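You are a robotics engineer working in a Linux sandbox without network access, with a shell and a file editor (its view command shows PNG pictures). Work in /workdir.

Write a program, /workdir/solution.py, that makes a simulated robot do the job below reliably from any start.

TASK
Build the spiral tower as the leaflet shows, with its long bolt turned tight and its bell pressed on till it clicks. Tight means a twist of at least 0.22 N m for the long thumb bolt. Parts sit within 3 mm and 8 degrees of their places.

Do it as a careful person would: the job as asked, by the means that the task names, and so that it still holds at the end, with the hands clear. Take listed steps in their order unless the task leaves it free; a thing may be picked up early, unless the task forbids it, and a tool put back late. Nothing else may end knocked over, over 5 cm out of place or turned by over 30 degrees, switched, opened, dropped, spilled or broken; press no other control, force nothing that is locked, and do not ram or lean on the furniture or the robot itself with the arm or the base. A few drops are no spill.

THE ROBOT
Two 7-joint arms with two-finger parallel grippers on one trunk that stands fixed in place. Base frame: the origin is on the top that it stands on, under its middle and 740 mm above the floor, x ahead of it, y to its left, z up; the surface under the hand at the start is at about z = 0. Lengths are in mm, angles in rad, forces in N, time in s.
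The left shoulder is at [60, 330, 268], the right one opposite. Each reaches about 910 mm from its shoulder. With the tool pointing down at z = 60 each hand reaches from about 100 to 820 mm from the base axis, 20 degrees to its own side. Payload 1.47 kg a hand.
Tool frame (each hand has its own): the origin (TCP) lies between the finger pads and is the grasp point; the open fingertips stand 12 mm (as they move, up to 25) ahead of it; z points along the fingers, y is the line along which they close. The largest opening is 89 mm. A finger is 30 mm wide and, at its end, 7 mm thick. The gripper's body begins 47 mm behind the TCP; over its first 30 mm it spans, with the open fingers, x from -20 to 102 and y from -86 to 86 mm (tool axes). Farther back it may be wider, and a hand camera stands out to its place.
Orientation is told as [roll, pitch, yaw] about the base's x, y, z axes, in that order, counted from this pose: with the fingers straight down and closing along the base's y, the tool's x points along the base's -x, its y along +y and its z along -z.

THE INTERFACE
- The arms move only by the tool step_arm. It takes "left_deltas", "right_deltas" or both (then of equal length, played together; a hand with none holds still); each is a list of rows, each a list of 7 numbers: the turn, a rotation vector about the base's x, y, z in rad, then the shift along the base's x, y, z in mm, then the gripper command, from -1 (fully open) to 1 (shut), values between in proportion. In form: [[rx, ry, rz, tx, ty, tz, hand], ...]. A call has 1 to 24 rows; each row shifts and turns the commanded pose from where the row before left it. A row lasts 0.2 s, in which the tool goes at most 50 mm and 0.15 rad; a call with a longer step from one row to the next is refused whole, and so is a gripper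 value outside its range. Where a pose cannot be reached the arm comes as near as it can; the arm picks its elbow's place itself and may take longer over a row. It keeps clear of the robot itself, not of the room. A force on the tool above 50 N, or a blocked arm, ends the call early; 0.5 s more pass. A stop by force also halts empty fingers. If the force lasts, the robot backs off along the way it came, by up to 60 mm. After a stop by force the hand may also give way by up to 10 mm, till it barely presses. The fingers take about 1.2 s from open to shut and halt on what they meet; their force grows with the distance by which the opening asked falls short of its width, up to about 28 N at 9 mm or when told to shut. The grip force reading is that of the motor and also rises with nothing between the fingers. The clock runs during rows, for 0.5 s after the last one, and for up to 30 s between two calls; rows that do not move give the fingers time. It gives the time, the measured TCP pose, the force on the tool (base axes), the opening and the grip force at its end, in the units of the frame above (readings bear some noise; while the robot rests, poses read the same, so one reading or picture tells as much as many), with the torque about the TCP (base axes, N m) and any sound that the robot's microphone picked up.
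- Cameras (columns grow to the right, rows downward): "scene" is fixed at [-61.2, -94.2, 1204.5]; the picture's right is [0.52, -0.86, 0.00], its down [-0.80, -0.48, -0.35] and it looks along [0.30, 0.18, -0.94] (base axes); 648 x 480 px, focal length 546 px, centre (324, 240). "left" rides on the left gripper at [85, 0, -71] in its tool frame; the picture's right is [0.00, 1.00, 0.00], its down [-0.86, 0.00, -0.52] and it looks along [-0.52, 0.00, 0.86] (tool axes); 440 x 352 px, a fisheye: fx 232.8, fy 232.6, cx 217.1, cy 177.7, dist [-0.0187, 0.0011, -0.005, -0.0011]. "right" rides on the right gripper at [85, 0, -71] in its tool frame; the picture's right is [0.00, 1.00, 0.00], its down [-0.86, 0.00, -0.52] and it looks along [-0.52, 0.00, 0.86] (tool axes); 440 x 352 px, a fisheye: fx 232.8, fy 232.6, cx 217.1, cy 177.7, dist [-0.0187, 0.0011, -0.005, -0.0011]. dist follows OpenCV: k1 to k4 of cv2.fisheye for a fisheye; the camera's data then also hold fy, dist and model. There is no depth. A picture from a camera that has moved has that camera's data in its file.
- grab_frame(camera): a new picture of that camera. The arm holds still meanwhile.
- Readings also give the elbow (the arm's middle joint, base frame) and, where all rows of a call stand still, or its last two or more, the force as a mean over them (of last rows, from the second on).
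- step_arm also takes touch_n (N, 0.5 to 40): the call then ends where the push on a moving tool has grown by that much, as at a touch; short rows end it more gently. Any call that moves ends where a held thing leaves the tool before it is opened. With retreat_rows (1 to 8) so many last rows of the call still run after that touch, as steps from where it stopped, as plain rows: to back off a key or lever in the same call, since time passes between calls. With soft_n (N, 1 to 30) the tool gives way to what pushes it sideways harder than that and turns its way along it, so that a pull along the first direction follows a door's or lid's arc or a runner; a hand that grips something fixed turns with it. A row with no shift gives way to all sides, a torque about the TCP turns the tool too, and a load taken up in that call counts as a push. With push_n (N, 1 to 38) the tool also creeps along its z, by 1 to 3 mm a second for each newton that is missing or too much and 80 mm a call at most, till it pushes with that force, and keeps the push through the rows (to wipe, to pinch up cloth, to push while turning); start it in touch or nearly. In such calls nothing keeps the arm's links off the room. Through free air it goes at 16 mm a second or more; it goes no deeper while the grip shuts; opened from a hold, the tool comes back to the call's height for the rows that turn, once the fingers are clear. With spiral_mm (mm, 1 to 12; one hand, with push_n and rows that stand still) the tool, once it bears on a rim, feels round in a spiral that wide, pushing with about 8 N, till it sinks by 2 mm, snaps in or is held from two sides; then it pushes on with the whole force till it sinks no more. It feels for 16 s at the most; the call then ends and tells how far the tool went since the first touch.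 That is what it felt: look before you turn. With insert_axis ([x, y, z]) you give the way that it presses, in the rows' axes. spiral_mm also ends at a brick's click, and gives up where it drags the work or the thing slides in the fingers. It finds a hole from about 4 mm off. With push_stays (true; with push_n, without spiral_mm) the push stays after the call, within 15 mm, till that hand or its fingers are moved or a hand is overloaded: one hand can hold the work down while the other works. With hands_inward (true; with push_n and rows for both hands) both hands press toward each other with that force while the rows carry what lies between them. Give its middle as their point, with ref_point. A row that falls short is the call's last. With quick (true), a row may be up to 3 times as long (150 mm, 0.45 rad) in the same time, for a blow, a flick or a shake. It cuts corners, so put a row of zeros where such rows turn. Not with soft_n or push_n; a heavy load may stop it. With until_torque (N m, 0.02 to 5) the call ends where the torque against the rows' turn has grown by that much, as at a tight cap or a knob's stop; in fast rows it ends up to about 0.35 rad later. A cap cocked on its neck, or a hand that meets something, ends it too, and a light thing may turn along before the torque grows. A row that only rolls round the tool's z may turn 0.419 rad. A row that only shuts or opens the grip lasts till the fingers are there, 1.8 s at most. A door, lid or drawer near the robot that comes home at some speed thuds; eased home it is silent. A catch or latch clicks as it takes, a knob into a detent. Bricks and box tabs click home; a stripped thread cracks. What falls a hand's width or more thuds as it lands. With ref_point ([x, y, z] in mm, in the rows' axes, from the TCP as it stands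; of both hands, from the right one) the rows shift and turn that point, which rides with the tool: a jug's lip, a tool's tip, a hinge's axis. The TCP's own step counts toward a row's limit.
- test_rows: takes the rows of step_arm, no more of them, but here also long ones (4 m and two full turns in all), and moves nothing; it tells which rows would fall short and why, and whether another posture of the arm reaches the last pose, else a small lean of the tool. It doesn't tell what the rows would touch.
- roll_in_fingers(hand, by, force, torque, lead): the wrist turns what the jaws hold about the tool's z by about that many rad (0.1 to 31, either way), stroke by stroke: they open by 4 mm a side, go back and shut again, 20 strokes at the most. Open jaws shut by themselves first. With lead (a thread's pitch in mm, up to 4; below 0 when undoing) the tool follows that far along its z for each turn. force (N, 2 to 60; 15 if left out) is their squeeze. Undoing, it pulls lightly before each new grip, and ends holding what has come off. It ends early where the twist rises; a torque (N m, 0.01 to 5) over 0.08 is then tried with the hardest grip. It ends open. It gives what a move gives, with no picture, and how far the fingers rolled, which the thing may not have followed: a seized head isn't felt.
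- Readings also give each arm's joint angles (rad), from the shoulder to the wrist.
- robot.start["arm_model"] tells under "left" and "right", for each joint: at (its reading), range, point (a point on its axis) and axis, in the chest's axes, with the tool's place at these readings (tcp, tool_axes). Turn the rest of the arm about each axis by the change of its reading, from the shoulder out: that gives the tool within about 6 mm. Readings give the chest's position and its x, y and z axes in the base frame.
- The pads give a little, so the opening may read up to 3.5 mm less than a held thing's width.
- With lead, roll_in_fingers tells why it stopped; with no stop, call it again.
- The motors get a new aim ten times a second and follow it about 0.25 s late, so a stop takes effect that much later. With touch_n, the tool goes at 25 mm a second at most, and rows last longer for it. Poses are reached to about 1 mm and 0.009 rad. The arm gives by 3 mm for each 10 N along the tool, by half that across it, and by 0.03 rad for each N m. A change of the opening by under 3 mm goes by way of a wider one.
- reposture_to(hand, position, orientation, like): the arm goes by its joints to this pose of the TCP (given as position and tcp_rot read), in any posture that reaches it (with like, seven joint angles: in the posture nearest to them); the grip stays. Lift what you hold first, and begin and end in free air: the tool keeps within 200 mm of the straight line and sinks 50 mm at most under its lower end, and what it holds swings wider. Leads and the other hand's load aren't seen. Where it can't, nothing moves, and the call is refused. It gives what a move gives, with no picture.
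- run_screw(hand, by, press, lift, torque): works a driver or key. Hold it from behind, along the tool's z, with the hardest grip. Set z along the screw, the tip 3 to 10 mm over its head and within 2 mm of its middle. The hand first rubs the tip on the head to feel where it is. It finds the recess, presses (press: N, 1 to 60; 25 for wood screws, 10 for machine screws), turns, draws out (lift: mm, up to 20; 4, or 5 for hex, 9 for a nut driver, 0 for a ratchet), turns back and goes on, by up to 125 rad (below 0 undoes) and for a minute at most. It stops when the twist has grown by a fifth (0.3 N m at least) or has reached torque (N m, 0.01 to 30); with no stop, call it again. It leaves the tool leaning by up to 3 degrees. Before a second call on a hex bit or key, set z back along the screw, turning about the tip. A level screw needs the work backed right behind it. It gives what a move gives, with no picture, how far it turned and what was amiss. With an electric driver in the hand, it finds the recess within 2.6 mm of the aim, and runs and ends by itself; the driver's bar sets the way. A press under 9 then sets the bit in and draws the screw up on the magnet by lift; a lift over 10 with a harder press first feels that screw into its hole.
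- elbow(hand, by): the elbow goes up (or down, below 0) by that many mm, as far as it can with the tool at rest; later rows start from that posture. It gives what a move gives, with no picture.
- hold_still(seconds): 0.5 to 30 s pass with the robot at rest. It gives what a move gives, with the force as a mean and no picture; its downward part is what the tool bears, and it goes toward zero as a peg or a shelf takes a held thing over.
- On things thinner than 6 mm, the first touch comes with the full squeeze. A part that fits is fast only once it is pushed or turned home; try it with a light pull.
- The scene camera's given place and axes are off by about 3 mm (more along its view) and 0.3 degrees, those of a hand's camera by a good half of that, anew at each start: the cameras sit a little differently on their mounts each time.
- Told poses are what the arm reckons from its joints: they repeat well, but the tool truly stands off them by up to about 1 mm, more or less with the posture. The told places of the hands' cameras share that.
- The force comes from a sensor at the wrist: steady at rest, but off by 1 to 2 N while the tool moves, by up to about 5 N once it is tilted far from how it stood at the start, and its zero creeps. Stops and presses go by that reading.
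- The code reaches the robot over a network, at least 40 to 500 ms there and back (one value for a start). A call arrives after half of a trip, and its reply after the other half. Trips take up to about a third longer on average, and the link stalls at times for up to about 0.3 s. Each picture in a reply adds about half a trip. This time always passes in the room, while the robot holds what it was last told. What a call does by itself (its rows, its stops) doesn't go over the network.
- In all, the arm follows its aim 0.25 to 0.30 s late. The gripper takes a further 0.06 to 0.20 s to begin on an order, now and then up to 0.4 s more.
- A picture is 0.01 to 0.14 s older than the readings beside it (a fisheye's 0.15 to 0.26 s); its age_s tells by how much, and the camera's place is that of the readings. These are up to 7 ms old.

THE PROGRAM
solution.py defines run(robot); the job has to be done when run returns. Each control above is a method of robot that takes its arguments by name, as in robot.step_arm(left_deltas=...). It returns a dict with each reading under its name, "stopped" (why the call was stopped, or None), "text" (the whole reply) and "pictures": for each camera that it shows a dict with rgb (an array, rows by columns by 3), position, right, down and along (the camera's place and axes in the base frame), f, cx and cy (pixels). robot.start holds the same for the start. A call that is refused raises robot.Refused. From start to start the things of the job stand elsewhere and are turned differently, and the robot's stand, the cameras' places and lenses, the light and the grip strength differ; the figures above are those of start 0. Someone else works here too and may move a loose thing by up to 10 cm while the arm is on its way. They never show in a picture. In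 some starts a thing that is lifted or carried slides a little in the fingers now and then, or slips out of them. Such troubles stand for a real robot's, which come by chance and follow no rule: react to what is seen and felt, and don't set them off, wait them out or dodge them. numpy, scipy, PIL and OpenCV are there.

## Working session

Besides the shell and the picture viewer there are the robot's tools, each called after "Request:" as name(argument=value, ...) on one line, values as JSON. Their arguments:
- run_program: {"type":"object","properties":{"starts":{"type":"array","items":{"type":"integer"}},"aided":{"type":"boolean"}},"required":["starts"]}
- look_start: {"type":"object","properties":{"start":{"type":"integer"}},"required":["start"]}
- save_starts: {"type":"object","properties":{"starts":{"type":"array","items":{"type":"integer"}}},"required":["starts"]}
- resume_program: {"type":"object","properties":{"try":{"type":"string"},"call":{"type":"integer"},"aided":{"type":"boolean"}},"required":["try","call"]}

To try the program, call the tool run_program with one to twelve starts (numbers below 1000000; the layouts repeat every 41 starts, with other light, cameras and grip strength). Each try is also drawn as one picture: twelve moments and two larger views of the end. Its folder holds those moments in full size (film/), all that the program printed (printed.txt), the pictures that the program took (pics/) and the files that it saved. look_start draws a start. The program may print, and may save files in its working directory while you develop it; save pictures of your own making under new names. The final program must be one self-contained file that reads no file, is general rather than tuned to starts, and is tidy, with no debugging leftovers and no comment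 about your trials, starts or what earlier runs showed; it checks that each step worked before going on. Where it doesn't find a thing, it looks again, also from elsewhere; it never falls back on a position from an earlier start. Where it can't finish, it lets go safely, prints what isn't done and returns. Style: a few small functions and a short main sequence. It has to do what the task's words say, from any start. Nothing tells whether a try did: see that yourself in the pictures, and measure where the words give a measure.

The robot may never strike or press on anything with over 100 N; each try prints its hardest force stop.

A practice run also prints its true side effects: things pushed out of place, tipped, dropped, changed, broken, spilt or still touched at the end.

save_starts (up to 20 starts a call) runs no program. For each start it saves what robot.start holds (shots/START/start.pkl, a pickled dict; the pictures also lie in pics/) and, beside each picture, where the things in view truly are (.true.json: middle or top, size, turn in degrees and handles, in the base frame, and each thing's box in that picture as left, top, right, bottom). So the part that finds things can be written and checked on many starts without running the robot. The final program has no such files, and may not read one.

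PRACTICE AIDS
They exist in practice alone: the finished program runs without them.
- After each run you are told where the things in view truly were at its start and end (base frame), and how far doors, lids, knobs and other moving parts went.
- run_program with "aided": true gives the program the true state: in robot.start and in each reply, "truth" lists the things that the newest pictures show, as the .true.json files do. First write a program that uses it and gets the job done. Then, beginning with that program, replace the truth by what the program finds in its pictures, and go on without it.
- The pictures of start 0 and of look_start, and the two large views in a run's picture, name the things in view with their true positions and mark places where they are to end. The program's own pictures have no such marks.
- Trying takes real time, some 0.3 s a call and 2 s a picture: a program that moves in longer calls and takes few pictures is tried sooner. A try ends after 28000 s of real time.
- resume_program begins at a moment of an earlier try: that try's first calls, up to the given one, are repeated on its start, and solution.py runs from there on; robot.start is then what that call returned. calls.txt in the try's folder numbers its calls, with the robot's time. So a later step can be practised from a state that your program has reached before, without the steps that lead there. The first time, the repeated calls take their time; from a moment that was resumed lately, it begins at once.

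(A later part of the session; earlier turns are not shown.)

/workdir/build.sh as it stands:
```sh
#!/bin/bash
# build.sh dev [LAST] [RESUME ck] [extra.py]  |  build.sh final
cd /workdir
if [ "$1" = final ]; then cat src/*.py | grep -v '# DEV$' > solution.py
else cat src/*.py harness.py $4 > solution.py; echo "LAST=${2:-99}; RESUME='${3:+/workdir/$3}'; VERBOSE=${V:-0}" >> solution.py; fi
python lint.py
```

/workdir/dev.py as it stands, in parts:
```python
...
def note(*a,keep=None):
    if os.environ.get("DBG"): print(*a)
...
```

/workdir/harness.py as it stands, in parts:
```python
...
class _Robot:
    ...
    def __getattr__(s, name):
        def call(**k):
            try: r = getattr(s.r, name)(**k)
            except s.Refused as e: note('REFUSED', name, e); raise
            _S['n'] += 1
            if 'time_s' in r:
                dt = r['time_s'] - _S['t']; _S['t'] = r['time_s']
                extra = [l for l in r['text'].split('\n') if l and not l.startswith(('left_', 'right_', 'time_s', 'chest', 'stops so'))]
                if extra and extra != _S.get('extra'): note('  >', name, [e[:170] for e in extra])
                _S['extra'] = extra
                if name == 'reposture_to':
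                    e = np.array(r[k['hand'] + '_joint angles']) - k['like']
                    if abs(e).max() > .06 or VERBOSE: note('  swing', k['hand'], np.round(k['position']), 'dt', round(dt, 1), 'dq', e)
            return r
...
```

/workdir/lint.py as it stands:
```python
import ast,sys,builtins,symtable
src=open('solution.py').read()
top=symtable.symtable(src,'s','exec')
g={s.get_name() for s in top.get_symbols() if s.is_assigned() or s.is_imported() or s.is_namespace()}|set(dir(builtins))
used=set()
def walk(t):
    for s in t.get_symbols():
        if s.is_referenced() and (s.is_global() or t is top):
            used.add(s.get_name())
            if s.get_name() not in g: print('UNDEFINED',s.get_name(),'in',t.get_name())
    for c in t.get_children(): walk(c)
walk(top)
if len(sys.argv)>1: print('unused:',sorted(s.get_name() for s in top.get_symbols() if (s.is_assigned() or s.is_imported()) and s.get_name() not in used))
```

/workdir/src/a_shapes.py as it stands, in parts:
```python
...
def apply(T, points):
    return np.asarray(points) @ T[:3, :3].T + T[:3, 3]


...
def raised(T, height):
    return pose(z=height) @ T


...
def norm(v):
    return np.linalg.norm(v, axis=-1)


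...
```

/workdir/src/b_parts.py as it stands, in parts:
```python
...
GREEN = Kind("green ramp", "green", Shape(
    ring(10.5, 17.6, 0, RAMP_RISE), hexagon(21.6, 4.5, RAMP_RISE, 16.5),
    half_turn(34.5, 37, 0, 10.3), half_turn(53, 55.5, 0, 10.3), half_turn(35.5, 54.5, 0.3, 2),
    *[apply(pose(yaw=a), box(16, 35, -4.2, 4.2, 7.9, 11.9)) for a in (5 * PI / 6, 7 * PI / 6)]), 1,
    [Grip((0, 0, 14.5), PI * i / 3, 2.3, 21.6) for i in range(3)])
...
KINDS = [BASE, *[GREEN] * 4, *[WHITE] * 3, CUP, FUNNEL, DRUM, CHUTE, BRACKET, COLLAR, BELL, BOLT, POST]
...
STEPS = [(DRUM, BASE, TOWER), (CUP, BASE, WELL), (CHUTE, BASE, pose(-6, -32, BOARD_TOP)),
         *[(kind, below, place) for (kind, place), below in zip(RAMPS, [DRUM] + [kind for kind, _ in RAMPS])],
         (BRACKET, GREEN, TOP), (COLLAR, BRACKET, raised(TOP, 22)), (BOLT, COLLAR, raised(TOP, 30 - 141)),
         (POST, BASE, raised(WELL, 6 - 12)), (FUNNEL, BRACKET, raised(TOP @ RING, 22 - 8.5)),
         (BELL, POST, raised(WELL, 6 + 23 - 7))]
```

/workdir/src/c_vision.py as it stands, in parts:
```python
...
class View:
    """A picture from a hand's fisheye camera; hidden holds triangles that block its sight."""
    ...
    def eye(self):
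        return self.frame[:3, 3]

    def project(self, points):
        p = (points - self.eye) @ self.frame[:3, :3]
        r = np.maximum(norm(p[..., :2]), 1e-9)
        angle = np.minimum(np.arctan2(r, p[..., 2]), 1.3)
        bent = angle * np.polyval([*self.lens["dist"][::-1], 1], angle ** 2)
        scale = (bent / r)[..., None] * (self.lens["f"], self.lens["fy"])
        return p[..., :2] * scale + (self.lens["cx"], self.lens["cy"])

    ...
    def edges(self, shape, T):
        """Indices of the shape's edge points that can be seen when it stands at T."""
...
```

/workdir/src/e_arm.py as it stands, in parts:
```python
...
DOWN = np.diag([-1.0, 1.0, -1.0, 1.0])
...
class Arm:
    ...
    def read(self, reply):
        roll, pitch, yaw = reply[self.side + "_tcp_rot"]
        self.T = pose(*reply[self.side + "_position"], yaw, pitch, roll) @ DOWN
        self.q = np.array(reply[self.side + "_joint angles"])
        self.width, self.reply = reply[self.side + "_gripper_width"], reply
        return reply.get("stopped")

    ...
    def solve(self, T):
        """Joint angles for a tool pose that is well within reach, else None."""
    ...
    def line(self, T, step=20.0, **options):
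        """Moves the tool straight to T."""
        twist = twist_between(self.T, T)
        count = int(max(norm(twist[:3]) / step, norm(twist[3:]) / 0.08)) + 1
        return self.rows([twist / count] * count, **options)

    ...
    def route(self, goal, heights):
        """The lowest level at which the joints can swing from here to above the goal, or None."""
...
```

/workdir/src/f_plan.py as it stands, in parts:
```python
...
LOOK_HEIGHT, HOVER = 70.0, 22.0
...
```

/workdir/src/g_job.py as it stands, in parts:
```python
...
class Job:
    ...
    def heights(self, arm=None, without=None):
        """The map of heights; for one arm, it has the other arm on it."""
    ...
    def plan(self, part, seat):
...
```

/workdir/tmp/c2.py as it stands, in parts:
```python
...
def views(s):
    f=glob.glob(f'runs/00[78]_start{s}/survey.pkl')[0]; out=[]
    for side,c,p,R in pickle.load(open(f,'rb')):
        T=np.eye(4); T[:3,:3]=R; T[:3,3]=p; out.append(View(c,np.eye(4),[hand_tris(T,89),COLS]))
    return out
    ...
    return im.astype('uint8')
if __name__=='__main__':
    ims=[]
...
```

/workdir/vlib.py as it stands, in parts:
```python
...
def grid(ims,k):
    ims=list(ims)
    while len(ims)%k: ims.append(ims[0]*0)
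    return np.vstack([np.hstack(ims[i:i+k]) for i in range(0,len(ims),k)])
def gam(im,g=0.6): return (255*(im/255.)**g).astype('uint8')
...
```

```bash
cd /workdir && cut -c1-230 runs/011_start2/log.txt
```

```text
1 4/4   swing left [272. 596. 260.] dt 4.2 dq [ 0.01 -0.   -0.01  0.01 -0.01 -0.01  0.01]
2 6/6   swing right [ 380. -426.  235.] dt 2.0 dq [-0.02 -0.    0.02  0.    0.01 -0.01 -0.  ]
3 7/7   > step_arm ["right joints allow a turn about the tool's z of: [2.618, -5.411]"]
5 8/9   swing right [ 380. -246.  235.] dt 1.5 dq [-0.03 -0.    0.03  0.    0.01 -0.01 -0.01]
6 9/10   > step_arm ["right joints allow a turn about the tool's z of: [0.873, -5.411]"]
8 11/12   swing right [380. -66. 235.] dt 1.5 dq [-0.    0.01  0.   -0.01  0.    0.   -0.  ]
9 12/13   > step_arm ["right joints allow a turn about the tool's z of: [0.524, -5.585]"]
11 15/17   swing right [ 359. -493.  260.] dt 3.7 dq [-0.01 -0.    0.01  0.    0.   -0.   -0.  ]
12 18/20   swing left [380. 402. 235.] dt 3.1 dq [ 0.01  0.   -0.01  0.   -0.01  0.    0.  ]
13 19/21   > step_arm ["left joints allow a turn about the tool's z of: [5.585, -1.222]"]
15 22/24   swing left [380. 222. 235.] dt 2.3 dq [-0.03 -0.    0.03  0.01  0.   -0.01 -0.  ]
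16 23/25   > step_arm ["left joints allow a turn about the tool's z of: [5.411, -0.698]"]
18 25/28   swing left [380.  42. 235.] dt 1.6 dq [ 0.01 -0.   -0.02  0.    0.01 -0.   -0.  ]
19 26/29   > step_arm ["left joints allow a turn about the tool's z of: [5.585, -0.524]"]
20 26/34 walls Walls(right=np.float64(-628.0), left=np.float64(618.0), front=np.float64(714.0)) [524.  10.]
20 26/37 wood [('base', 346, -34, 60), ('base', 341, -31, 47)]
21 38/44   swing left [346. -34. 190.] dt 12.9 dq [-0.16 -0.    0.17  0.   -0.01 -0.    0.01]
22 39/46   > step_arm ["left joints allow a turn about the tool's z of: [0.524, -5.411]"]
24 42/48   swing left [346. -34. 120.] dt 2.7 dq [-0.13  0.01  0.13 -0.01 -0.03  0.01  0.02]
25 43/49   > step_arm ["left joints allow a turn about the tool's z of: [2.269, -3.84]"]
27 46/52   swing left [346. -34. 190.] dt 2.8 dq [-0.1  -0.    0.09  0.    0.   -0.   -0.  ]
28 46/53   > step_arm ["left joints allow a turn about the tool's z of: [3.84, -2.094]"]
30 49/56   swing left [346. -34. 120.] dt 2.7 dq [-0.06  0.    0.06  0.   -0.01  0.    0.01]
31 50/56   > step_arm ["left joints allow a turn about the tool's z of: [5.585, -0.524]"]
32 50/58 mount left [ 0.86  0.28 -2.7  -0.21  0.12  0.07] [343.11 -32.76   0.07] 1.54 [np.float64(0.78), np.float64(0.77), np.float64(0.82), np.float64(0.8)]
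33 54/61   swing left [272. 596. 260.] dt 3.9 dq [ 0.  0. -0. -0. -0.  0.  0.]
34 58/64   swing right [343. -33. 190.] dt 3.6 dq [-0.08  0.    0.07  0.    0.02 -0.   -0.02]
35 58/65   > step_arm ["right joints allow a turn about the tool's z of: [0.524, -5.585]"]
37 61/69   swing right [343. -33. 120.] dt 2.7 dq [-0.04  0.    0.04 -0.    0.   -0.   -0.  ]
38 62/70   > step_arm ["right joints allow a turn about the tool's z of: [2.094, -3.84]"]
40 65/74   swing right [343. -33. 190.] dt 2.8 dq [ 0.01  0.   -0.01 -0.   -0.    0.   -0.  ]
41 65/75   > step_arm ["right joints allow a turn about the tool's z of: [4.014, -2.269]"]
43 68/77   swing right [343. -33. 120.] dt 2.8 dq [ 0.06  0.   -0.06 -0.    0.    0.01  0.  ]
44 69/78   > step_arm ["right joints allow a turn about the tool's z of: [5.411, -0.524]"]
45 69/79 mount right [ 1.82  0.62  2.31 -0.04  0.34  0.14] [342.77 -33.12   0.09] 1.54 [np.float64(0.78), np.float64(0.8), np.float64(0.79), np.float64(0.78)]
45 69/83 blue [('tray', 367, -310, 70), ('tray', 366, -311, 54), ('tray', 347, 348, 47), ('tray', 349, 354, 35), ('tray', 348, 342, 30), ('tray', 365, -308, 30)]
45 69/83 tray [ 367.  -310.4] -0.0
45 69/83 tray [347.31 348.86] -0.04
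45 69/84 green [('green r', 342, 280, 59), ('green r', 342, 283, 57), ('green r', 168, 33, 55), ('green r', 521, 476, 54), ('green r', 183, -197, 53), ('green r', 520, 477, 52), ('green r', 342, 278, 42), ('green r', 169, 33, 23),
45 69/97 white [('catch c', 419, -543, 73), ('white r', 440, 275, 57), ('white r', 380, 419, 55), ('funnel', 475, -30, 52), ('white r', 380, 421, 51), ('catch c', 419, -543, 49), ('white r', 440, 277, 47), ('white r', 251, 426, 45
45 69/101 orange [('funnel ', 476, -287, 61), ('funnel ', 476, -284, 60), ('chute', 384, -206, 58), ('chute', 383, -205, 56), ('foot dr', 176, -74, 52), ('foot dr', 456, -273, 33), ('funnel ', 477, -281, 32), ('foot dr', 459, -272
45 69/102 brass [('brass c', 564, -289, 53), ('brass c', 564, -289, 51), ('bell', 313, -188, 50), ('bell', 313, -190, 45), ('brass c', 311, -187, 37), ('brass c', 312, -186, 35), ('bell', 559, -290, 26)]
45 69/107 black [('bell po', 447, -464, 34), ('bell po', 446, -464, 24), ('thumb b', 305, -503, 22), ('bell po', 315, -432, 16), ('bell po', 333, -436, 15)]
45 69/107 === step 0 foot drum
45 69/108 plan right 1.22 True [ 0.    0.   36.94] [ 0.  0. -1.] [328.58 -72.68  22.14]
46 92/120   swing right [177. -75. 107.] dt 22.5 dq [-0.04 -0.    0.04  0.    0.02 -0.   -0.01]
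47 92/121   > step_arm ["right joints allow a turn about the tool's z of: [3.142, -4.712]"]
49 93/123 measure foot drum [0.69 0.67] [177.78 -74.43   0.  ] [-0.75 -0.75 -0.16 -0.03  0.02  0.  ] #0
49 93/123 plan right 0.57 True [-0.    0.   36.94] [ 0. -0. -1.] [328.58 -72.68  22.14]
52 98/128   > step_arm ["right joints allow a turn about the tool's z of: [2.967, -4.712]"]
53 99/129   > step_arm ["right joints allow a turn about the tool's z of: [2.967, -4.538]"]
54 100/130   > step_arm ["right joints allow a turn about the tool's z of: [2.967, -4.712]"]
57 104/132   > step_arm ["right joints allow a turn about the tool's z of: [2.443, -4.712]"]
57 104/132 down None [-0.38  0.23 -0.34 -0.01 -0.   -0.01] [-0.1, -0.2, 0.0]
60 106/137 gripped 39.5 0.6 [ 0.3  -0.25 -0.05 -0.   -0.    0.02] [-0.1, -0.2, 0.7] #1
61 107/138   > step_arm ["right joints allow a turn about the tool's z of: [2.967, -4.712]"]
62 109/140   swing right [328. -72.  85.] dt 2.0 dq [ 0.04  0.   -0.04 -0.   -0.01  0.    0.01]
63 110/142   > step_arm ["right joints allow a turn about the tool's z of: [1.92, -4.189]"]
64 110/143 in hand 39.5 0.53 [-0.4   0.06 -0.56  0.   -0.    0.  ] #2
64 110/143 aim 0.78 454 [ 0.01 -0.36  0.04  0.   -0.    0.  ] #3
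65 112/144   > step_arm ["right joints allow a turn about the tool's z of: [1.92, -4.014]"]
66 113/146   > step_arm ["right joints allow a turn about the tool's z of: [1.92, -4.014]", "stopped in row 5 (right hand): the force on the tool changed by as much as was asked; the commanded pose now lies on the row's line, as f
66 113/146 insert stopped in row 5 (right hand): the force on the tool changed [ 0.48  0.38  3.73  0.    0.   -0.  ] [-0.1, -0.3, 0.5] None
67 123/166   > step_arm ["right joints allow a turn about the tool's z of: [1.92, -4.014]", 'the right tool went since the first touch: [0.4, -1.5, -3.8]', 'stopped in row 2 (right hand): it sank and bears again, or is held from t
67 123/166 spiral [ 0.82 -0.61 -0.17  0.01  0.    0.  ] ["right joints allow a turn about the tool's z of: [1.92, -4.014]", 'the right tool went since the first touch: [0.4, -1.5, -3.8]', ''] stopped in row 2 (right hand): it sank
68 124/168   > step_arm ["right joints allow a turn about the tool's z of: [1.92, -4.014]"]
69 125/169   > step_arm ["right joints allow a turn about the tool's z of: [1.92, -4.189]"]
71 126/171 after 0.49 0.54 [-0.37 -0.14 -1.19  0.01  0.03  0.01] #4
71 126/171 === step 1 catch cup
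71 126/171 plan right 1.05 True [ 0.    0.   22.99] [-0. -0. -1.] [376.56  25.92  22.02]
72 130/175   swing right [ 420. -543.   93.] dt 3.8 dq [ 0.09  0.   -0.09 -0.    0.01 -0.   -0.01]
73 131/177   > step_arm ["right joints allow a turn about the tool's z of: [4.363, -1.745]"]
75 132/180 measure catch cup [0.8  0.76] [ 419.45 -543.4     0.  ] [ 0.09  0.14  0.27  0.01  0.   -0.  ] #5
75 132/180 plan right 0.4 True [ 0.    0.   22.99] [-0.  0. -1.] [376.56  25.92  22.02]
78 136/184   > step_arm ["right joints allow a turn about the tool's z of: [5.061, -1.92]"]
83 142/189 down None [-0.25 -0.3   0.11  0.   -0.   -0.  ] [0.1, -0.1, 0.3]
86 144/195 gripped 68.8 0.71 [ 0.19  0.03  0.02 -0.    0.01 -0.02] [0.3, -0.3, 0.3] #6
87 146/197   > step_arm ["right joints allow a turn about the tool's z of: [4.189, -1.745]"]
88 148/201   swing right [376.  25.  98.] dt 2.3 dq [-0.03  0.    0.04 -0.   -0.01  0.    0.01]
89 149/203   > step_arm ["right joints allow a turn about the tool's z of: [5.061, -1.92]"]
91 150/205 in hand 68.8 0.72 [-0.38 -0.08  0.09 -0.   -0.   -0.  ] #7
91 150/205 aim 0.72 323 [ 0.35 -0.38  0.01 -0.    0.    0.  ] #8
92 151/207   > step_arm ["right joints allow a turn about the tool's z of: [5.061, -2.443]"]
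94 154/212 insert None [ 0.06  0.25  0.01 -0.    0.   -0.  ] [-0.4, -0.7, 3.3] None
96 156/216   > step_arm ["right joints allow a turn about the tool's z of: [5.061, -1.92]"]
98 157/218 after 0.76 0.79 [ 0.44  0.62  0.15 -0.   -0.01 -0.  ] #9
98 157/218 === step 2 chute
98 157/218 plan right 0.98 True [ 0.    0.   42.98] [-0.  0. -1.] [374.58 -40.05  22.09]
99 159/221   swing right [ 384. -207.  113.] dt 2.4 dq [ 0.01  0.01 -0.01 -0.01 -0.    0.    0.  ]
100 161/223   > step_arm ["right joints allow a turn about the tool's z of: [5.236, -1.745]"]
102 162/225 measure chute [0.71 0.68] [ 384.23 -205.89    4.01] [-0.37  1.41  2.35  0.02  0.01 -0.  ] #10
102 162/225 plan right 0.37 True [ 0.    0.   42.98] [-0. -0. -1.] [374.58 -40.05  22.09]
105 167/231   > step_arm ["right joints allow a turn about the tool's z of: [4.538, -1.571]"]
110 172/236   > step_arm ["right joints allow a turn about the tool's z of: [4.363, -1.571]"]
110 172/236 down None [-0.63 -1.01 -0.49  0.    0.    0.  ] [-0.2, -0.1, 0.1]
113 175/242 gripped 20.9 0.56 [-0.69 -0.26  0.02 -0.   -0.   -0.  ] [0.1, -0.1, 0.5] #11
114 176/244   > step_arm ["right joints allow a turn about the tool's z of: [4.538, -1.571]"]
115 177/247   swing right [375. -41.  91.] dt 1.5 dq [-0.03  0.    0.03 -0.01 -0.01  0.    0.01]
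116 178/248   > step_arm ["right joints allow a turn about the tool's z of: [3.84, -2.269]"]
117 178/250 in hand 20.9 0.57 [-0.02 -0.24  0.87 -0.01 -0.   -0.  ] #12
117 178/250 aim 0.76 321 [ 0.76 -0.02  0.02 -0.    0.    0.  ] #13
118 179/252   > step_arm ["right joints allow a turn about the tool's z of: [4.014, -2.269]"]
122 183/259   > step_arm ["right joints allow a turn about the tool's z of: [4.014, -2.269]", "stopped in row 4 (right hand): the force on the tool changed by as much as was asked; the commanded pose now lies on the row's line, as
122 183/259 insert stopped in row 4 (right hand): the force on the tool changed [ 0.26  0.38  5.22  0.01 -0.    0.  ] [-0.5, 0.0, -0.1] None
123 200/311   > step_arm ["right joints allow a turn about the tool's z of: [3.84, -2.443]", 'the right tool went since the first touch: [-1.7, -1.1, -0.2]']
123 200/311 spiral [-0.41 -1.67  0.9  -0.02 -0.03 -0.03] ["right joints allow a turn about the tool's z of: [3.84, -2.443]", 'the right tool went since the first touch: [-1.7, -1.1, -0.2]', ''] None
124 202/315   > step_arm ["right joints allow a turn about the tool's z of: [3.84, -2.269]"]
127 204/319 after 0.53 0.58 [-0.44 -1.34  0.07 -0.03  0.   -0.03] #14
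127 204/319 === step 3 green ramp
127 204/319 plan right 1.21 True [ 0.   -0.   37.17] [ 0. -0. -1.] [328.59 -72.66  47.64]
128 205/320   > step_arm ["right joints allow a turn about the tool's z of: [3.665, -2.269]"]
129 208/324   swing right [172.  53. 107.] dt 3.3 dq [-0.34 -0.    0.35 -0.    0.02 -0.   -0.01]
130 210/326   > step_arm ["right joints allow a turn about the tool's z of: [1.571, -4.363]"]
132 211/329 measure green ramp [0.72 0.67] [172.4   52.04   0.02] [ 0.76  0.21  1.52 -0.01 -0.   -0.01] #15
132 211/329 plan right 0.55 True [ 0.   -0.   37.17] [-0.  0. -1.] [328.59 -72.66  47.64]
135 216/336   > step_arm ["right joints allow a turn about the tool's z of: [1.571, -5.236]"]
139 220/341 down None [-0.51  0.16  1.11  0.01 -0.   -0.01] [0.3, -0.1, 0.2]
142 222/346 gripped 22.0 0.65 [ 0.12 -0.31  0.37 -0.    0.01 -0.02] [0.4, 0.0, 0.4] #16
143 224/349   > step_arm ["right joints allow a turn about the tool's z of: [1.571, -4.363]"]
144 226/352   swing right [328. -72. 112.] dt 1.7 dq [-0.08  0.    0.08 -0.    0.02  0.   -0.01]
145 226/354   > step_arm ["right joints allow a turn about the tool's z of: [2.269, -3.84]"]
146 226/355 in hand 22.0 0.66 [ 0.1  -0.09  0.5   0.   -0.   -0.  ] #17
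146 226/355 aim 0.23 140 [-0.25 -0.31 -0.    0.    0.    0.  ] #18
150 231/364   > step_arm ["right joints allow a turn about the tool's z of: [2.269, -3.84]", "stopped in row 5 (right hand): the force on the tool changed by as much as was asked; the commanded pose now lies on the row's line, as 
150 231/364 insert stopped in row 5 (right hand): the force on the tool changed [ 0.91  0.82  5.46 -0.   -0.    0.  ] [0.1, -0.1, 0.4] None
151 235/380   > step_arm ["right joints allow a turn about the tool's z of: [2.269, -3.84]", 'the right tool went since the first touch: [-1.0, -2.9, -6.2]', 'stopped in row 2 (right hand): it sank and bears again, or is held from
151 235/380 spiral [-0.2  -2.27 -0.83 -0.01 -0.01  0.  ] ["right joints allow a turn about the tool's z of: [2.269, -3.84]", 'the right tool went since the first touch: [-1.0, -2.9, -6.2]', ''] stopped in row 2 (right hand): it sa
152 237/383   > step_arm ["right joints allow a turn about the tool's z of: [2.269, -3.84]"]
155 239/387 after 0.53 0.52 [0.54 0.32 0.84 0.03 0.01 0.  ] #19
155 239/387 === step 4 white ramp
155 239/387 plan left 0.98 True [-0.    0.   37.17] [-0. -0. -1.] [328.6  -72.64  59.64]
156 242/391   swing right [ 359. -493.  260.] dt 3.2 dq [-0.01  0.    0.01 -0.    0.01  0.   -0.01]
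157 244/395   swing left [459. 274. 107.] dt 2.7 dq [-0.07  0.    0.07 -0.    0.   -0.   -0.  ]
158 245/396   > step_arm ["left joints allow a turn about the tool's z of: [4.538, -1.396]"]
160 246/398 measure white ramp [0.74 0.7 ] [459.34 273.44   3.99] [ 0.    0.03 -0.22  0.    0.01  0.  ] #20
160 246/398 plan left 0.35 True [-0.   -0.   37.17] [ 0. -0. -1.] [328.6  -72.64  59.64]
163 251/404   > step_arm ["left joints allow a turn about the tool's z of: [4.712, -1.396]"]
165 254/409   > step_arm ["left joints allow a turn about the tool's z of: [5.411, -1.396]"]
165 254/409 down None [-0.14 -0.13  0.24 -0.   -0.   -0.  ] [-0.6, 0.2, 0.0]
168 256/415 gripped 22.0 0.71 [-0.56 -0.82 -0.1  -0.01  0.   -0.  ] [-0.4, 0.2, 0.2] #21
169 258/418   > step_arm ["left joints allow a turn about the tool's z of: [4.712, -1.396]"]
170 260/423   swing left [329. -73. 124.] dt 2.5 dq [-0.04  0.    0.04 -0.   -0.01  0.    0.  ]
171 262/426   > step_arm ["left joints allow a turn about the tool's z of: [4.014, -2.094]"]
172 262/427 in hand 22.0 0.65 [-0.22  0.27 -0.01 -0.    0.   -0.  ] #22
172 262/427 aim 0.55 522 [ 0.8   0.7  -0.01  0.   -0.   -0.  ] #23
173 263/430   > step_arm ["left joints allow a turn about the tool's z of: [4.189, -2.094]"]
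175 266/437   > step_arm ["left joints allow a turn about the tool's z of: [4.189, -2.094]", "stopped in row 6 (left hand): the force on the tool changed by as much as was asked; the commanded pose now lies on the row's line, as f
175 266/437 insert stopped in row 6 (left hand): the force on the tool changed  [ 0.82 -0.87  4.13 -0.   -0.01 -0.  ] [-0.4, 0.6, 0.1] None
176 270/458   > step_arm ["left joints allow a turn about the tool's z of: [4.189, -2.269]", 'the left tool went since the first touch: [-1.5, 0.2, -5.9]', 'stopped in row 2 (left hand): it sank and bears again, or is held from tw
176 270/458 spiral [-1.52 -0.87 -1.86 -0.01  0.01  0.  ] ["left joints allow a turn about the tool's z of: [4.189, -2.269]", 'the left tool went since the first touch: [-1.5, 0.2, -5.9]', ''] stopped in row 2 (left hand): it sank 
177 272/461   > step_arm ["left joints allow a turn about the tool's z of: [4.189, -2.269]"]
178 273/463   > step_arm ["left joints allow a turn about the tool's z of: [4.014, -2.094]"]
180 273/465 after 0.48 0.56 [ 1.17 -0.5   1.37  0.03 -0.03 -0.  ] #24
180 273/465 === step 5 green ramp
180 273/465 plan left 1.29 True [ 0.    0.   37.17] [-0. -0. -1.] [328.6  -72.63  71.64]
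180 273/466 REFUSED reposture_to it found no way there; nothing moved
180 273/466 Traceback (most recent call last):
  File "solution.py", line 1239, in run
    _save(job, i); job.fit(*STEPS[i])
                   ~~~~~~~^^^^^^^^^^^
  File "solution.py", line 1170, in fit
    arm = self.fetch(part, self.base.T @ place)
  File "solution.py", line 1088, in fetch
    self.go(arm, above)
    ~~~~~~~^^^^^^^^^^^^
  File "solution.py", line 966, in go
    self.use(arm).go(goal, self.heights(arm, without=arm.load))
    ~~~~~~~~~~~~~~~~^^^^^^^^^^^^^^^^^^^^^^^^^^^^^^^^^^^^^^^^^^^
  File "solution.py", line 821, in go
    raise Trouble(stopped)
<run_path>.Trouble: it found no way there; nothing moved
```

View /workdir/runs/011_start2/film.png

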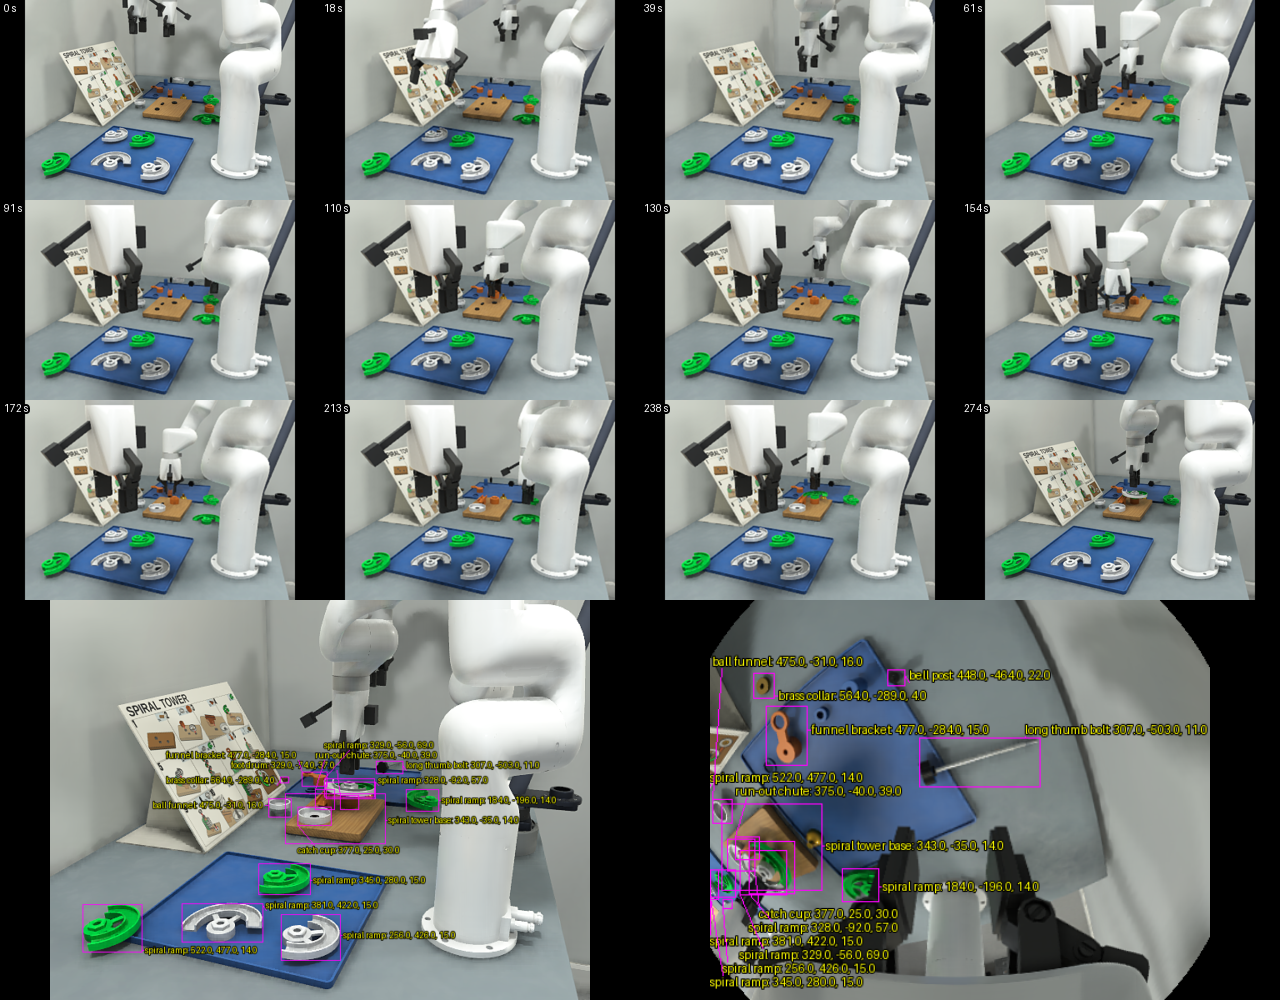

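```bash
cd /workdir && sed -i "s/'chest', 'stops so'))\]/'chest', 'stops so')) and 'joints allow' not in l]/" harness.py && cat > lg <<'E'
#!/bin/bash
# lg RUN_START [pattern]
grep -v -e 'joints allow' -e '^  File' -e '^    ' -e '  swing' runs/$1*/log.txt | cut -c1-${W:-200}
E
chmod +x lg; ./lg 011_start14 | tail -12; ./lg 011_start25 | tail -14; grep swing runs/011_start25/log.txt | tail -4; tail -3 runs/011_start2/calls.txt | cut -c1-400; ls runs/011_start2
```

```text
45 79/91 tray [299.03 441.26] 0.01
45 79/97 green [('green r', 298, 371, 59), ('green r', 298, 373, 59), ('green r', 266, -390, 58), ('green r', 551, 518, 58), ('green r', 200, 370, 56), ('green r', 266, -388, 54), ('green r', 551, 519
45 79/109 white [('white r', 335, 571, 56), ('white r', 397, 375, 53), ('funnel', 422, 168, 52), ('white r', 396, 372, 51), ('funnel', 421, 166, 50), ('white r', 335, 574, 46), ('catch c', 119, 33, 42
45 79/110 orange [('funnel ', 220, -150, 60), ('chute', 557, -269, 53), ('chute', 559, -271, 47), ('foot dr', 234, -169, 32), ('chute', 227, -152, 21)]
45 79/110 brass [('brass c', 432, -257, 56), ('brass c', 432, -255, 48), ('bell', 336, -124, 38), ('bell', 335, -123, 38), ('brass c', 335, -119, 35), ('brass c', 339, -123, 30), ('bell', 429, -257, 2
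45 79/114 black [('thumb b', 583, -185, 31), ('thumb b', 581, -185, 24), ('bell po', 188, -272, 18)]
64 127/154 orange []
81 157/192 orange [('foot dr', 242, -56, 74), ('foot dr', 241, -57, 70), ('foot dr', 241, -58, 69), ('foot dr', 240, -55, 62), ('foot dr', 239, -58, 39), ('foot dr', 245, -54, 30)]
81 157/192 === step 0 foot drum
81 157/192 Traceback (most recent call last):
<run_path>.Trouble: no grip found for the foot drum

45 75/85 mount right [-0.74 -0.38 -0.8  -0.01  0.13  0.11] [298.38  75.22  -0.13] -2.9 [np.float64(0.8), np.float64(0.76), np.float64(0.79), np.float64(0.79)]
45 75/90 blue [('tray', 366, -260, 68), ('tray', 365, -260, 54), ('tray', 352, 373, 45), ('tray', 363, -265, 37), ('tray', 351, 373, 32), ('tray', 351, 372, 29)]
45 75/90 tray [ 366.72 -260.57] -0.0
45 75/90 tray [351.97 373.18] 0.1
45 75/92 green [('green r', 355, 306, 61), ('green r', 356, 304, 60), ('green r', 439, 455, 60), ('green r', 245, 290, 59), ('green r', 439, 453, 59), ('green r', 331, -141, 58), ('green r', 332, -143
45 75/100 white [('catch c', 270, -479, 73), ('catch c', 269, -479, 67), ('white r', 454, 313, 59), ('white r', 341, 445, 52), ('white r', 453, 315, 50), ('white r', 341, 447, 47), ('white r', 169, 43
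45 75/102 orange [('funnel ', 293, -354, 61), ('funnel ', 293, -356, 61), ('chute', 476, -29, 55), ('foot dr', 190, -284, 54), ('foot dr', 192, -284, 50), ('chute', 476, -31, 44), ('foot dr', 284, -37
45 75/102 brass [('brass c', 426, -387, 58), ('brass c', 425, -389, 53), ('bell', 566, -183, 42), ('bell', 564, -181, 41), ('brass c', 562, -176, 31), ('bell', 424, -390, 28), ('brass c', 568, -185, 2
45 75/106 black [('thumb b', 400, -266, 35), ('thumb b', 404, -266, 33), ('thumb b', 401, -262, 28), ('thumb b', 401, -262, 28), ('bell po', 625, -273, 28), ('bell po', 627, -274, 26), ('bell po', 623
45 75/106 === step 0 foot drum
45 75/107 plan left 1.87 False [ 2.19 -3.8  36.36] [-0.13  0.22 -0.97] [380. -28.   0.]
47 102/123 Traceback (most recent call last):
<run_path>.Trouble: there is no clear way

40 70/79   swing right [297.  76. 190.] dt 2.8 dq [-0.19 -0.    0.19  0.   -0.01 -0.01  0.01]
43 74/83   swing right [297.  76. 120.] dt 2.7 dq [-0.13  0.    0.13 -0.   -0.02  0.    0.01]
46 100/120   swing right [ 385. -430.  260.] dt 24.9 dq [ 0.02 -0.   -0.02  0.   -0.    0.    0.01]
47 102/122   swing left [359. 167. 260.] dt 2.6 dq [ 0.02  0.   -0.01 -0.   -0.    0.    0.  ]
178 272.6 s step_arm
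179 273.4 s step_arm
180 273.5 s grab_frame
calls.txt
ck00.pkl
ck01.pkl
ck02.pkl
ck03.pkl
ck04.pkl
ck05.pkl
film
film.png
kept.pkl
log.txt
model.pkl
pics
printed.txt
solution.py
```

```bash
cd /workdir && cat > tmp/x1.py <<'E'
def EXTRA(job):
    arm = job.arms[0]; part = min((p for p in job.parts if p.kind is GREEN and not p.seated), key=lambda p: norm(p.middle - job.base.middle))
    move = job.plan(part, job.base.T @ STEPS[5][2]); goal = raised(part.T @ move.hold, LOOK_HEIGHT)
    hs = job.heights(arm); lv = arm.route(goal, hs); note('route', lv, arm.T[:3, 3], arm.q, goal[:3, 3], arm.solve(goal))
    home = arm.T.copy(); q0 = arm.q.copy()
    def swing(T, like=None):
        try:
            arm.read(job.robot.reposture_to(hand='left', position=T[:3, 3].tolist(), like=(arm.solve(T) if like is None else like).tolist(), orientation=Rotation.from_matrix((T @ DOWN)[:3, :3]).as_euler("xyz").tolist())); return True
        except job.robot.Refused: return False
    for dz0, dz1 in ((0, 20), (0, 60), (0, 120), (15, 20), (30, 20), (60, 20), (60, 80)):
        arm.line(raised(home, dz0)); ok = swing(raised(goal, dz1)); note('try', dz0, dz1, ok)
        if ok: note('back', swing(raised(home, max(dz0, 0)), q0) or ('high', swing(raised(home, 80), q0)))
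E
V=1 ./build.sh dev 5 runs/011_start2/ck05.pkl tmp/x1.py
```

```text
(no output)
```

Request:
resume_program(try="011_start2", call=180)

```text
start 2: the program ran to its end; ended at 280 s after 14 calls; force stops 0; side effects: none; picture: runs/012_start2/film.png
truly, at the start (base frame, mm): spiral tower base middle [343.0, -33.0, 14.0], turned 88.0 degrees; foot drum middle [177.0, -74.0, 15.0], turned 125.0 degrees; catch cup middle [420.0, -543.0, 8.0], turned -110.0 degrees; run-out chute middle [384.0, -205.0, 21.0], turned 102.0 degrees; spiral ramp middle [170.0, 35.0, 11.0], turned 81.0 degrees; spiral ramp middle [381.0, 422.0, 15.0], turned 101.0 degrees; spiral ramp middle [184.0, -196.0, 14.0], turned -167.0 degrees; spiral ramp middle [442.0, 275.0, 15.0], turned -5.0 degrees; spiral ramp middle [522.0, 477.0, 14.0], turned 26.0 degrees; spiral ramp middle [256.0, 426.0, 15.0], turned -3.0 degrees; spiral ramp middle [345.0, 280.0, 15.0], turned -6.0 degrees; funnel bracket middle [477.0, -284.0, 15.0], turned -147.0 degrees; brass collar middle [564.0, -289.0, 4.0], turned -98.0 degrees; ball funnel middle [475.0, -31.0, 16.0], turned -141.0 degrees; bell post middle [448.0, -464.0, 22.0], turned 72.0 degrees; long thumb bolt middle [307.0, -503.0, 11.0], turned 168.0 degrees
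truly, at the end (base frame, mm): spiral tower base middle [343.0, -35.0, 14.0], turned 88.0 degrees; foot drum middle [329.0, -74.0, 37.0], turned 88.0 degrees; catch cup middle [377.0, 25.0, 30.0], turned -33.0 degrees; run-out chute middle [375.0, -40.0, 39.0], turned 88.0 degrees; spiral ramp middle [328.0, -92.0, 57.0], turned 88.0 degrees; spiral ramp middle [381.0, 422.0, 15.0], turned 101.0 degrees; spiral ramp middle [184.0, -196.0, 14.0], turned -167.0 degrees; spiral ramp middle [329.0, -56.0, 69.0], turned -92.0 degrees; spiral ramp middle [522.0, 477.0, 14.0], turned 26.0 degrees; spiral ramp middle [256.0, 426.0, 15.0], turned -3.0 degrees; spiral ramp middle [345.0, 280.0, 15.0], turned -6.0 degrees; funnel bracket middle [477.0, -284.0, 15.0], turned -147.0 degrees; brass collar middle [564.0, -289.0, 4.0], turned -98.0 degrees; ball funnel middle [475.0, -31.0, 16.0], turned -141.0 degrees; bell post middle [448.0, -464.0, 22.0], turned 72.0 degrees; long thumb bolt middle [307.0, -503.0, 11.0], turned 168.0 degrees
```

```bash
cd /workdir && cut -c1-260 runs/012_start2/log.txt
```

```text
180 0/0 === step 1 catch cup
180 0/0 plan left 1.29 True [ 0.    0.   37.17] [-0. -0. -1.] [328.6  -72.63  71.64]
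180 0/0 route 107.17 [329.  -73.4 124.7] [ 0.93  0.18  0.05  2.14 -0.01  0.82  0.96] [ 165.18 -201.59  107.17] [1.38 0.38 0.   1.91 0.   0.85 0.03]
181 274/2 REFUSED reposture_to it found no way there; nothing moved
181 274/2 try 0 20 False
182 275/3 REFUSED reposture_to it found no way there; nothing moved
182 275/3 try 0 60 False
183 276/4 REFUSED reposture_to it found no way there; nothing moved
183 276/4 try 0 120 False
184 277/5 REFUSED reposture_to it found no way there; nothing moved
184 277/5 try 15 20 False
185 278/6 REFUSED reposture_to it found no way there; nothing moved
185 278/6 try 30 20 False
186 279/8 REFUSED reposture_to it found no way there; nothing moved
186 279/8 try 60 20 False
187 280/9 REFUSED reposture_to it found no way there; nothing moved
187 280/9 try 60 80 False
```

```bash
cd /workdir
cat > kv.py <<'E'
"""kv.py RUN i j k ... [half=60] [raw] -> tmp/k.png"""
from dev import *
KN={k.name:k for k in KINDS}
def kept(run):
    return pickle.load(open(glob.glob(f'/workdir/runs/{run}*/kept.pkl')[0],'rb'))
def view_of(k):
    lens,frame,hidden=k[:3]; v=View(lens,np.eye(4),[h.astype(float) for h in hidden]); v.frame=frame; return v
def crop(v,shapes,half=None,n=380,ctr=None):
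    pts=np.concatenate([v.project(apply(T,s.corners)) for s,T in shapes[:1]])
    c=(pts.min(0)+pts.max(0))/2 if ctr is None else v.project(np.array(ctr,float)); h=half or max(np.ptp(pts,axis=0).max()*.62,25)
    sc=n/2/h; M=np.array([[sc,0,n/2-sc*c[0]],[0,sc,n/2-sc*c[1]]])
    im=vlib.gam(cv2.warpAffine(np.ascontiguousarray(v.lens['rgb'][...,::-1]),M,(n,n),flags=cv2.INTER_CUBIC),.75); ov=im.copy()
    for s,T in shapes:
        for p in v.project(apply(T,s.points[v.edges(s,T)])): cv2.circle(ov,tuple(int(x) for x in M@[*p,1]),1,(255,0,255),-1)
    return im,ov
if __name__=='__main__':
    K=kept(sys.argv[1]); half=[float(a[5:]) for a in sys.argv if a.startswith('half=')]; ims=[]
    for i in [int(a) for a in sys.argv[2:] if a.isdigit()]:
        v=view_of(K[i]); im,ov=crop(v,[(KN[K[i][3]].shape,K[i][4])],half[0] if half else None)
        cv2.putText(ov,str(i),(5,15),0,.5,(0,255,255)); ims+=[ov] if 'ov' in sys.argv else [im] if 'raw' in sys.argv else [im,ov]
    cv2.imwrite('/workdir/tmp/k.png',vlib.grid(ims,min(4,len(ims))))
E
python kv.py 011_start2 0 4 14 16 18 24
```

```text
Traceback (most recent call last):
  File "/workdir/kv.py", line 19, in <module>
    v=view_of(K[i]); im,ov=crop(v,[(KN[K[i][3]].shape,K[i][4])],half[0] if half else None)
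              ~^^^
IndexError: list index out of range
```

View /workdir/tmp/k.png

```text
The path /workdir/tmp/k.png does not exist. Please provide a valid path.
```

```bash
cd /workdir && ls -la runs/011_start2/kept.pkl runs/012_start2/ runs/011_start14/kept.pkl; python -c "
import pickle; print(len(pickle.load(open('/workdir/runs/011_start2/kept.pkl','rb'))))"; ls runs; ls runs/011_start2/pics | head -50 | tr '\n' ' '
```

```text
-rw-r--r-- 1 agent agent        5 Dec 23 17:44 runs/011_start14/kept.pkl
-rw-r--r-- 1 agent agent 10089704 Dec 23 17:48 runs/011_start2/kept.pkl

runs/012_start2/:
total 1484
drwxr-xr-x  4 agent agent    4096 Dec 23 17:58 .
drwxr-xr-x 26 agent agent    4096 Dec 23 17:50 ..
-rw-r--r--  1 agent agent    3939 Jan  1  1970 calls.txt
-rw-r--r--  1 agent agent   52111 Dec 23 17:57 ck01.pkl
drwxr-xr-x  2 agent agent    4096 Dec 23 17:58 film
-rw-r--r--  1 agent agent 1364153 Jan  1  1970 film.png
-rw-r--r--  1 agent agent       5 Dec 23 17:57 kept.pkl
-rw-r--r--  1 agent agent     918 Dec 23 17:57 log.txt
-rw-r--r--  1 agent agent    1720 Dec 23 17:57 model.pkl
drwxr-xr-x  2 agent agent    4096 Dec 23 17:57 pics
-rw-r--r--  1 agent agent       0 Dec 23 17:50 printed.txt
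-rw-r--r--  1 agent agent   63954 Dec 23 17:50 solution.py
25
002_start7
004_start2
005_start2
006_start2
007_start0
007_start28
007_start3
007_start8
008_start1
008_start12
008_start14
008_start17
008_start21
008_start25
008_start5
008_start9
009_start25
010_start14
010_start2
010_start25
011_start14
011_start2
011_start25
012_start2
000_left.json 000_left.png 000_right.json 000_right.png 000_scene.json 000_scene.png 005_right.json 005_right.png 008_right.json 008_right.png 012_right.json 012_right.png 017_left.json 017_left.png 020_left.json 020_left.png 024_left.json 024_left.png 028_left.json 028_left.png 031_left.json 031_left.png 035_left.json 035_left.png 038_left.json 038_left.png 043_right.json 043_right.png 047_right.json 047_right.png 050_right.json 050_right.png 054_right.json 054_right.png 059_right.json 059_right.png 072_right.json 072_right.png 077_right.json 077_right.png 085_right.json 085_right.png 090_right.json 090_right.png 103_right.json 103_right.png 108_right.json 108_right.png 116_right.json 116_right.png 
```

```bash
cd /workdir && sed -i 's|runs/{run}\*/kept|runs/{run}/kept|' kv.py && sed -i 's|runs/$1\*/log|runs/$1/log|' lg && python kv.py 011_start2 0 4 14 16 18 24
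```

```text
(no output)
```

View /workdir/tmp/k.png

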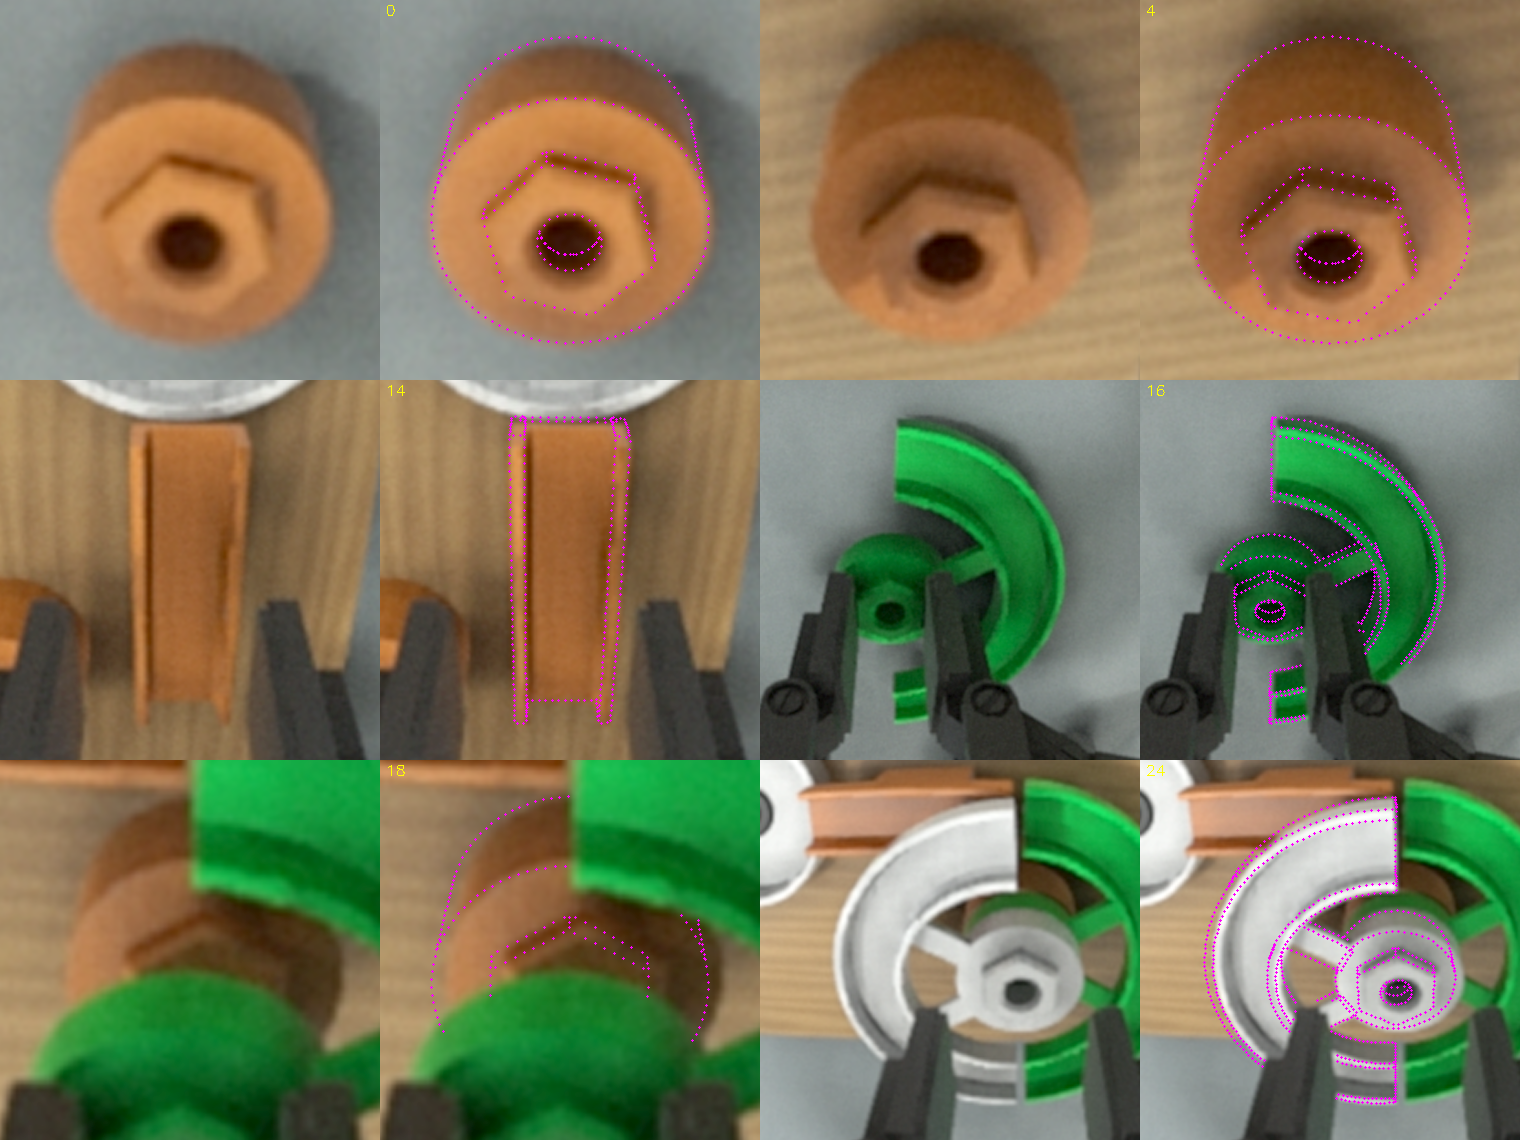

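```bash
cd /workdir && cat > tmp/d1.py <<'E'
from kv import *
for r in ('005','006'):
    V=pickle.load(open(f'/workdir/runs/{r}_start2/views.pkl','rb'))
    print(r,[(i,v[0],int(v[1]['position'][2])) for i,v in enumerate(V)])
E
python tmp/d1.py | cut -c1-3000
```

```text
005 [(0, 'rampW', 135), (1, 'rampW', 134), (2, 'rampW', 135), (3, 'rampW', 135), (4, 'rampW', 135), (5, 'rampG', 134), (6, 'rampG', 135), (7, 'rampG', 135), (8, 'rampG', 134), (9, 'rampG', 134), (10, 'bolt', 153), (11, 'bolt', 152), (12, 'bolt', 152), (13, 'bolt', 153), (14, 'bolt', 151), (15, 'cup', 140), (16, 'cup', 139), (17, 'cup', 138), (18, 'cup', 141), (19, 'cup', 137), (20, 'post', 144), (21, 'post', 143), (22, 'post', 143), (23, 'post', 142), (24, 'post', 143), (25, 'bracket', 146), (26, 'bracket', 146), (27, 'bracket', 146), (28, 'bracket', 145), (29, 'bracket', 145), (30, 'chute', 143), (31, 'chute', 142), (32, 'chute', 142), (33, 'chute', 141), (34, 'chute', 142), (35, 'base', 168), (36, 'base', 169), (37, 'base', 169), (38, 'base', 169), (39, 'base', 170)]
006 [(0, 'collar_own', 191), (1, 'collar', 299), (2, 'collar', 299), (3, 'collar', 299), (4, 'chute_own', 191), (5, 'chute', 299), (6, 'chute', 299), (7, 'chute', 299), (8, 'bell_own', 191), (9, 'bell', 299), (10, 'bell', 299), (11, 'bell', 299), (12, 'bracket_own', 191), (13, 'bracket', 299), (14, 'bracket', 299), (15, 'bracket', 299), (16, 'cup_own', 190), (17, 'cup', 299), (18, 'cup', 299), (19, 'cup', 299), (20, 'post_own', 191), (21, 'post', 299), (22, 'post', 299), (23, 'post', 299), (24, 'drum_own', 190), (25, 'drum', 299), (26, 'drum', 299), (27, 'drum', 299), (28, 'ramp_own', 215), (29, 'ramp', 299), (30, 'ramp', 299), (31, 'ramp', 299), (32, 'funnelT', 181), (33, 'funnelT', 181), (34, 'funnelT', 180)]
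```

```bash
cd /workdir && cat > tmp/d2.py <<'E'
from kv import *
V=pickle.load(open('/workdir/runs/006_start2/views.pkl','rb'))
print([type(x) for x in V[1]], V[1][1]['position'], V[1][1]['along'])
ims=[]
for i in (1,2,5,6,9,10,13,14,21,22,25,26,29,30,31):
    c=V[i][1]; im=c['rgb'][...,::-1]
    h=62; cx,cy=217,177
    ims.append(vlib.gam(cv2.resize(np.ascontiguousarray(im[cy-h-5:cy+h-5,cx-h:cx+h]),(310,310),interpolation=cv2.INTER_CUBIC),.65))
    cv2.putText(ims[-1],f'{i} {V[i][0]}',(5,15),0,.5,(0,255,255))
cv2.imwrite('tmp/k.png',vlib.grid(ims,5))
E
python tmp/d2.py
```

```text
[<class 'str'>, <class 'dict'>, <class 'numpy.ndarray'>, <class 'numpy.ndarray'>, <class 'float'>] [380.5   4.8 299.7] [-0.   -0.86 -0.52]
```

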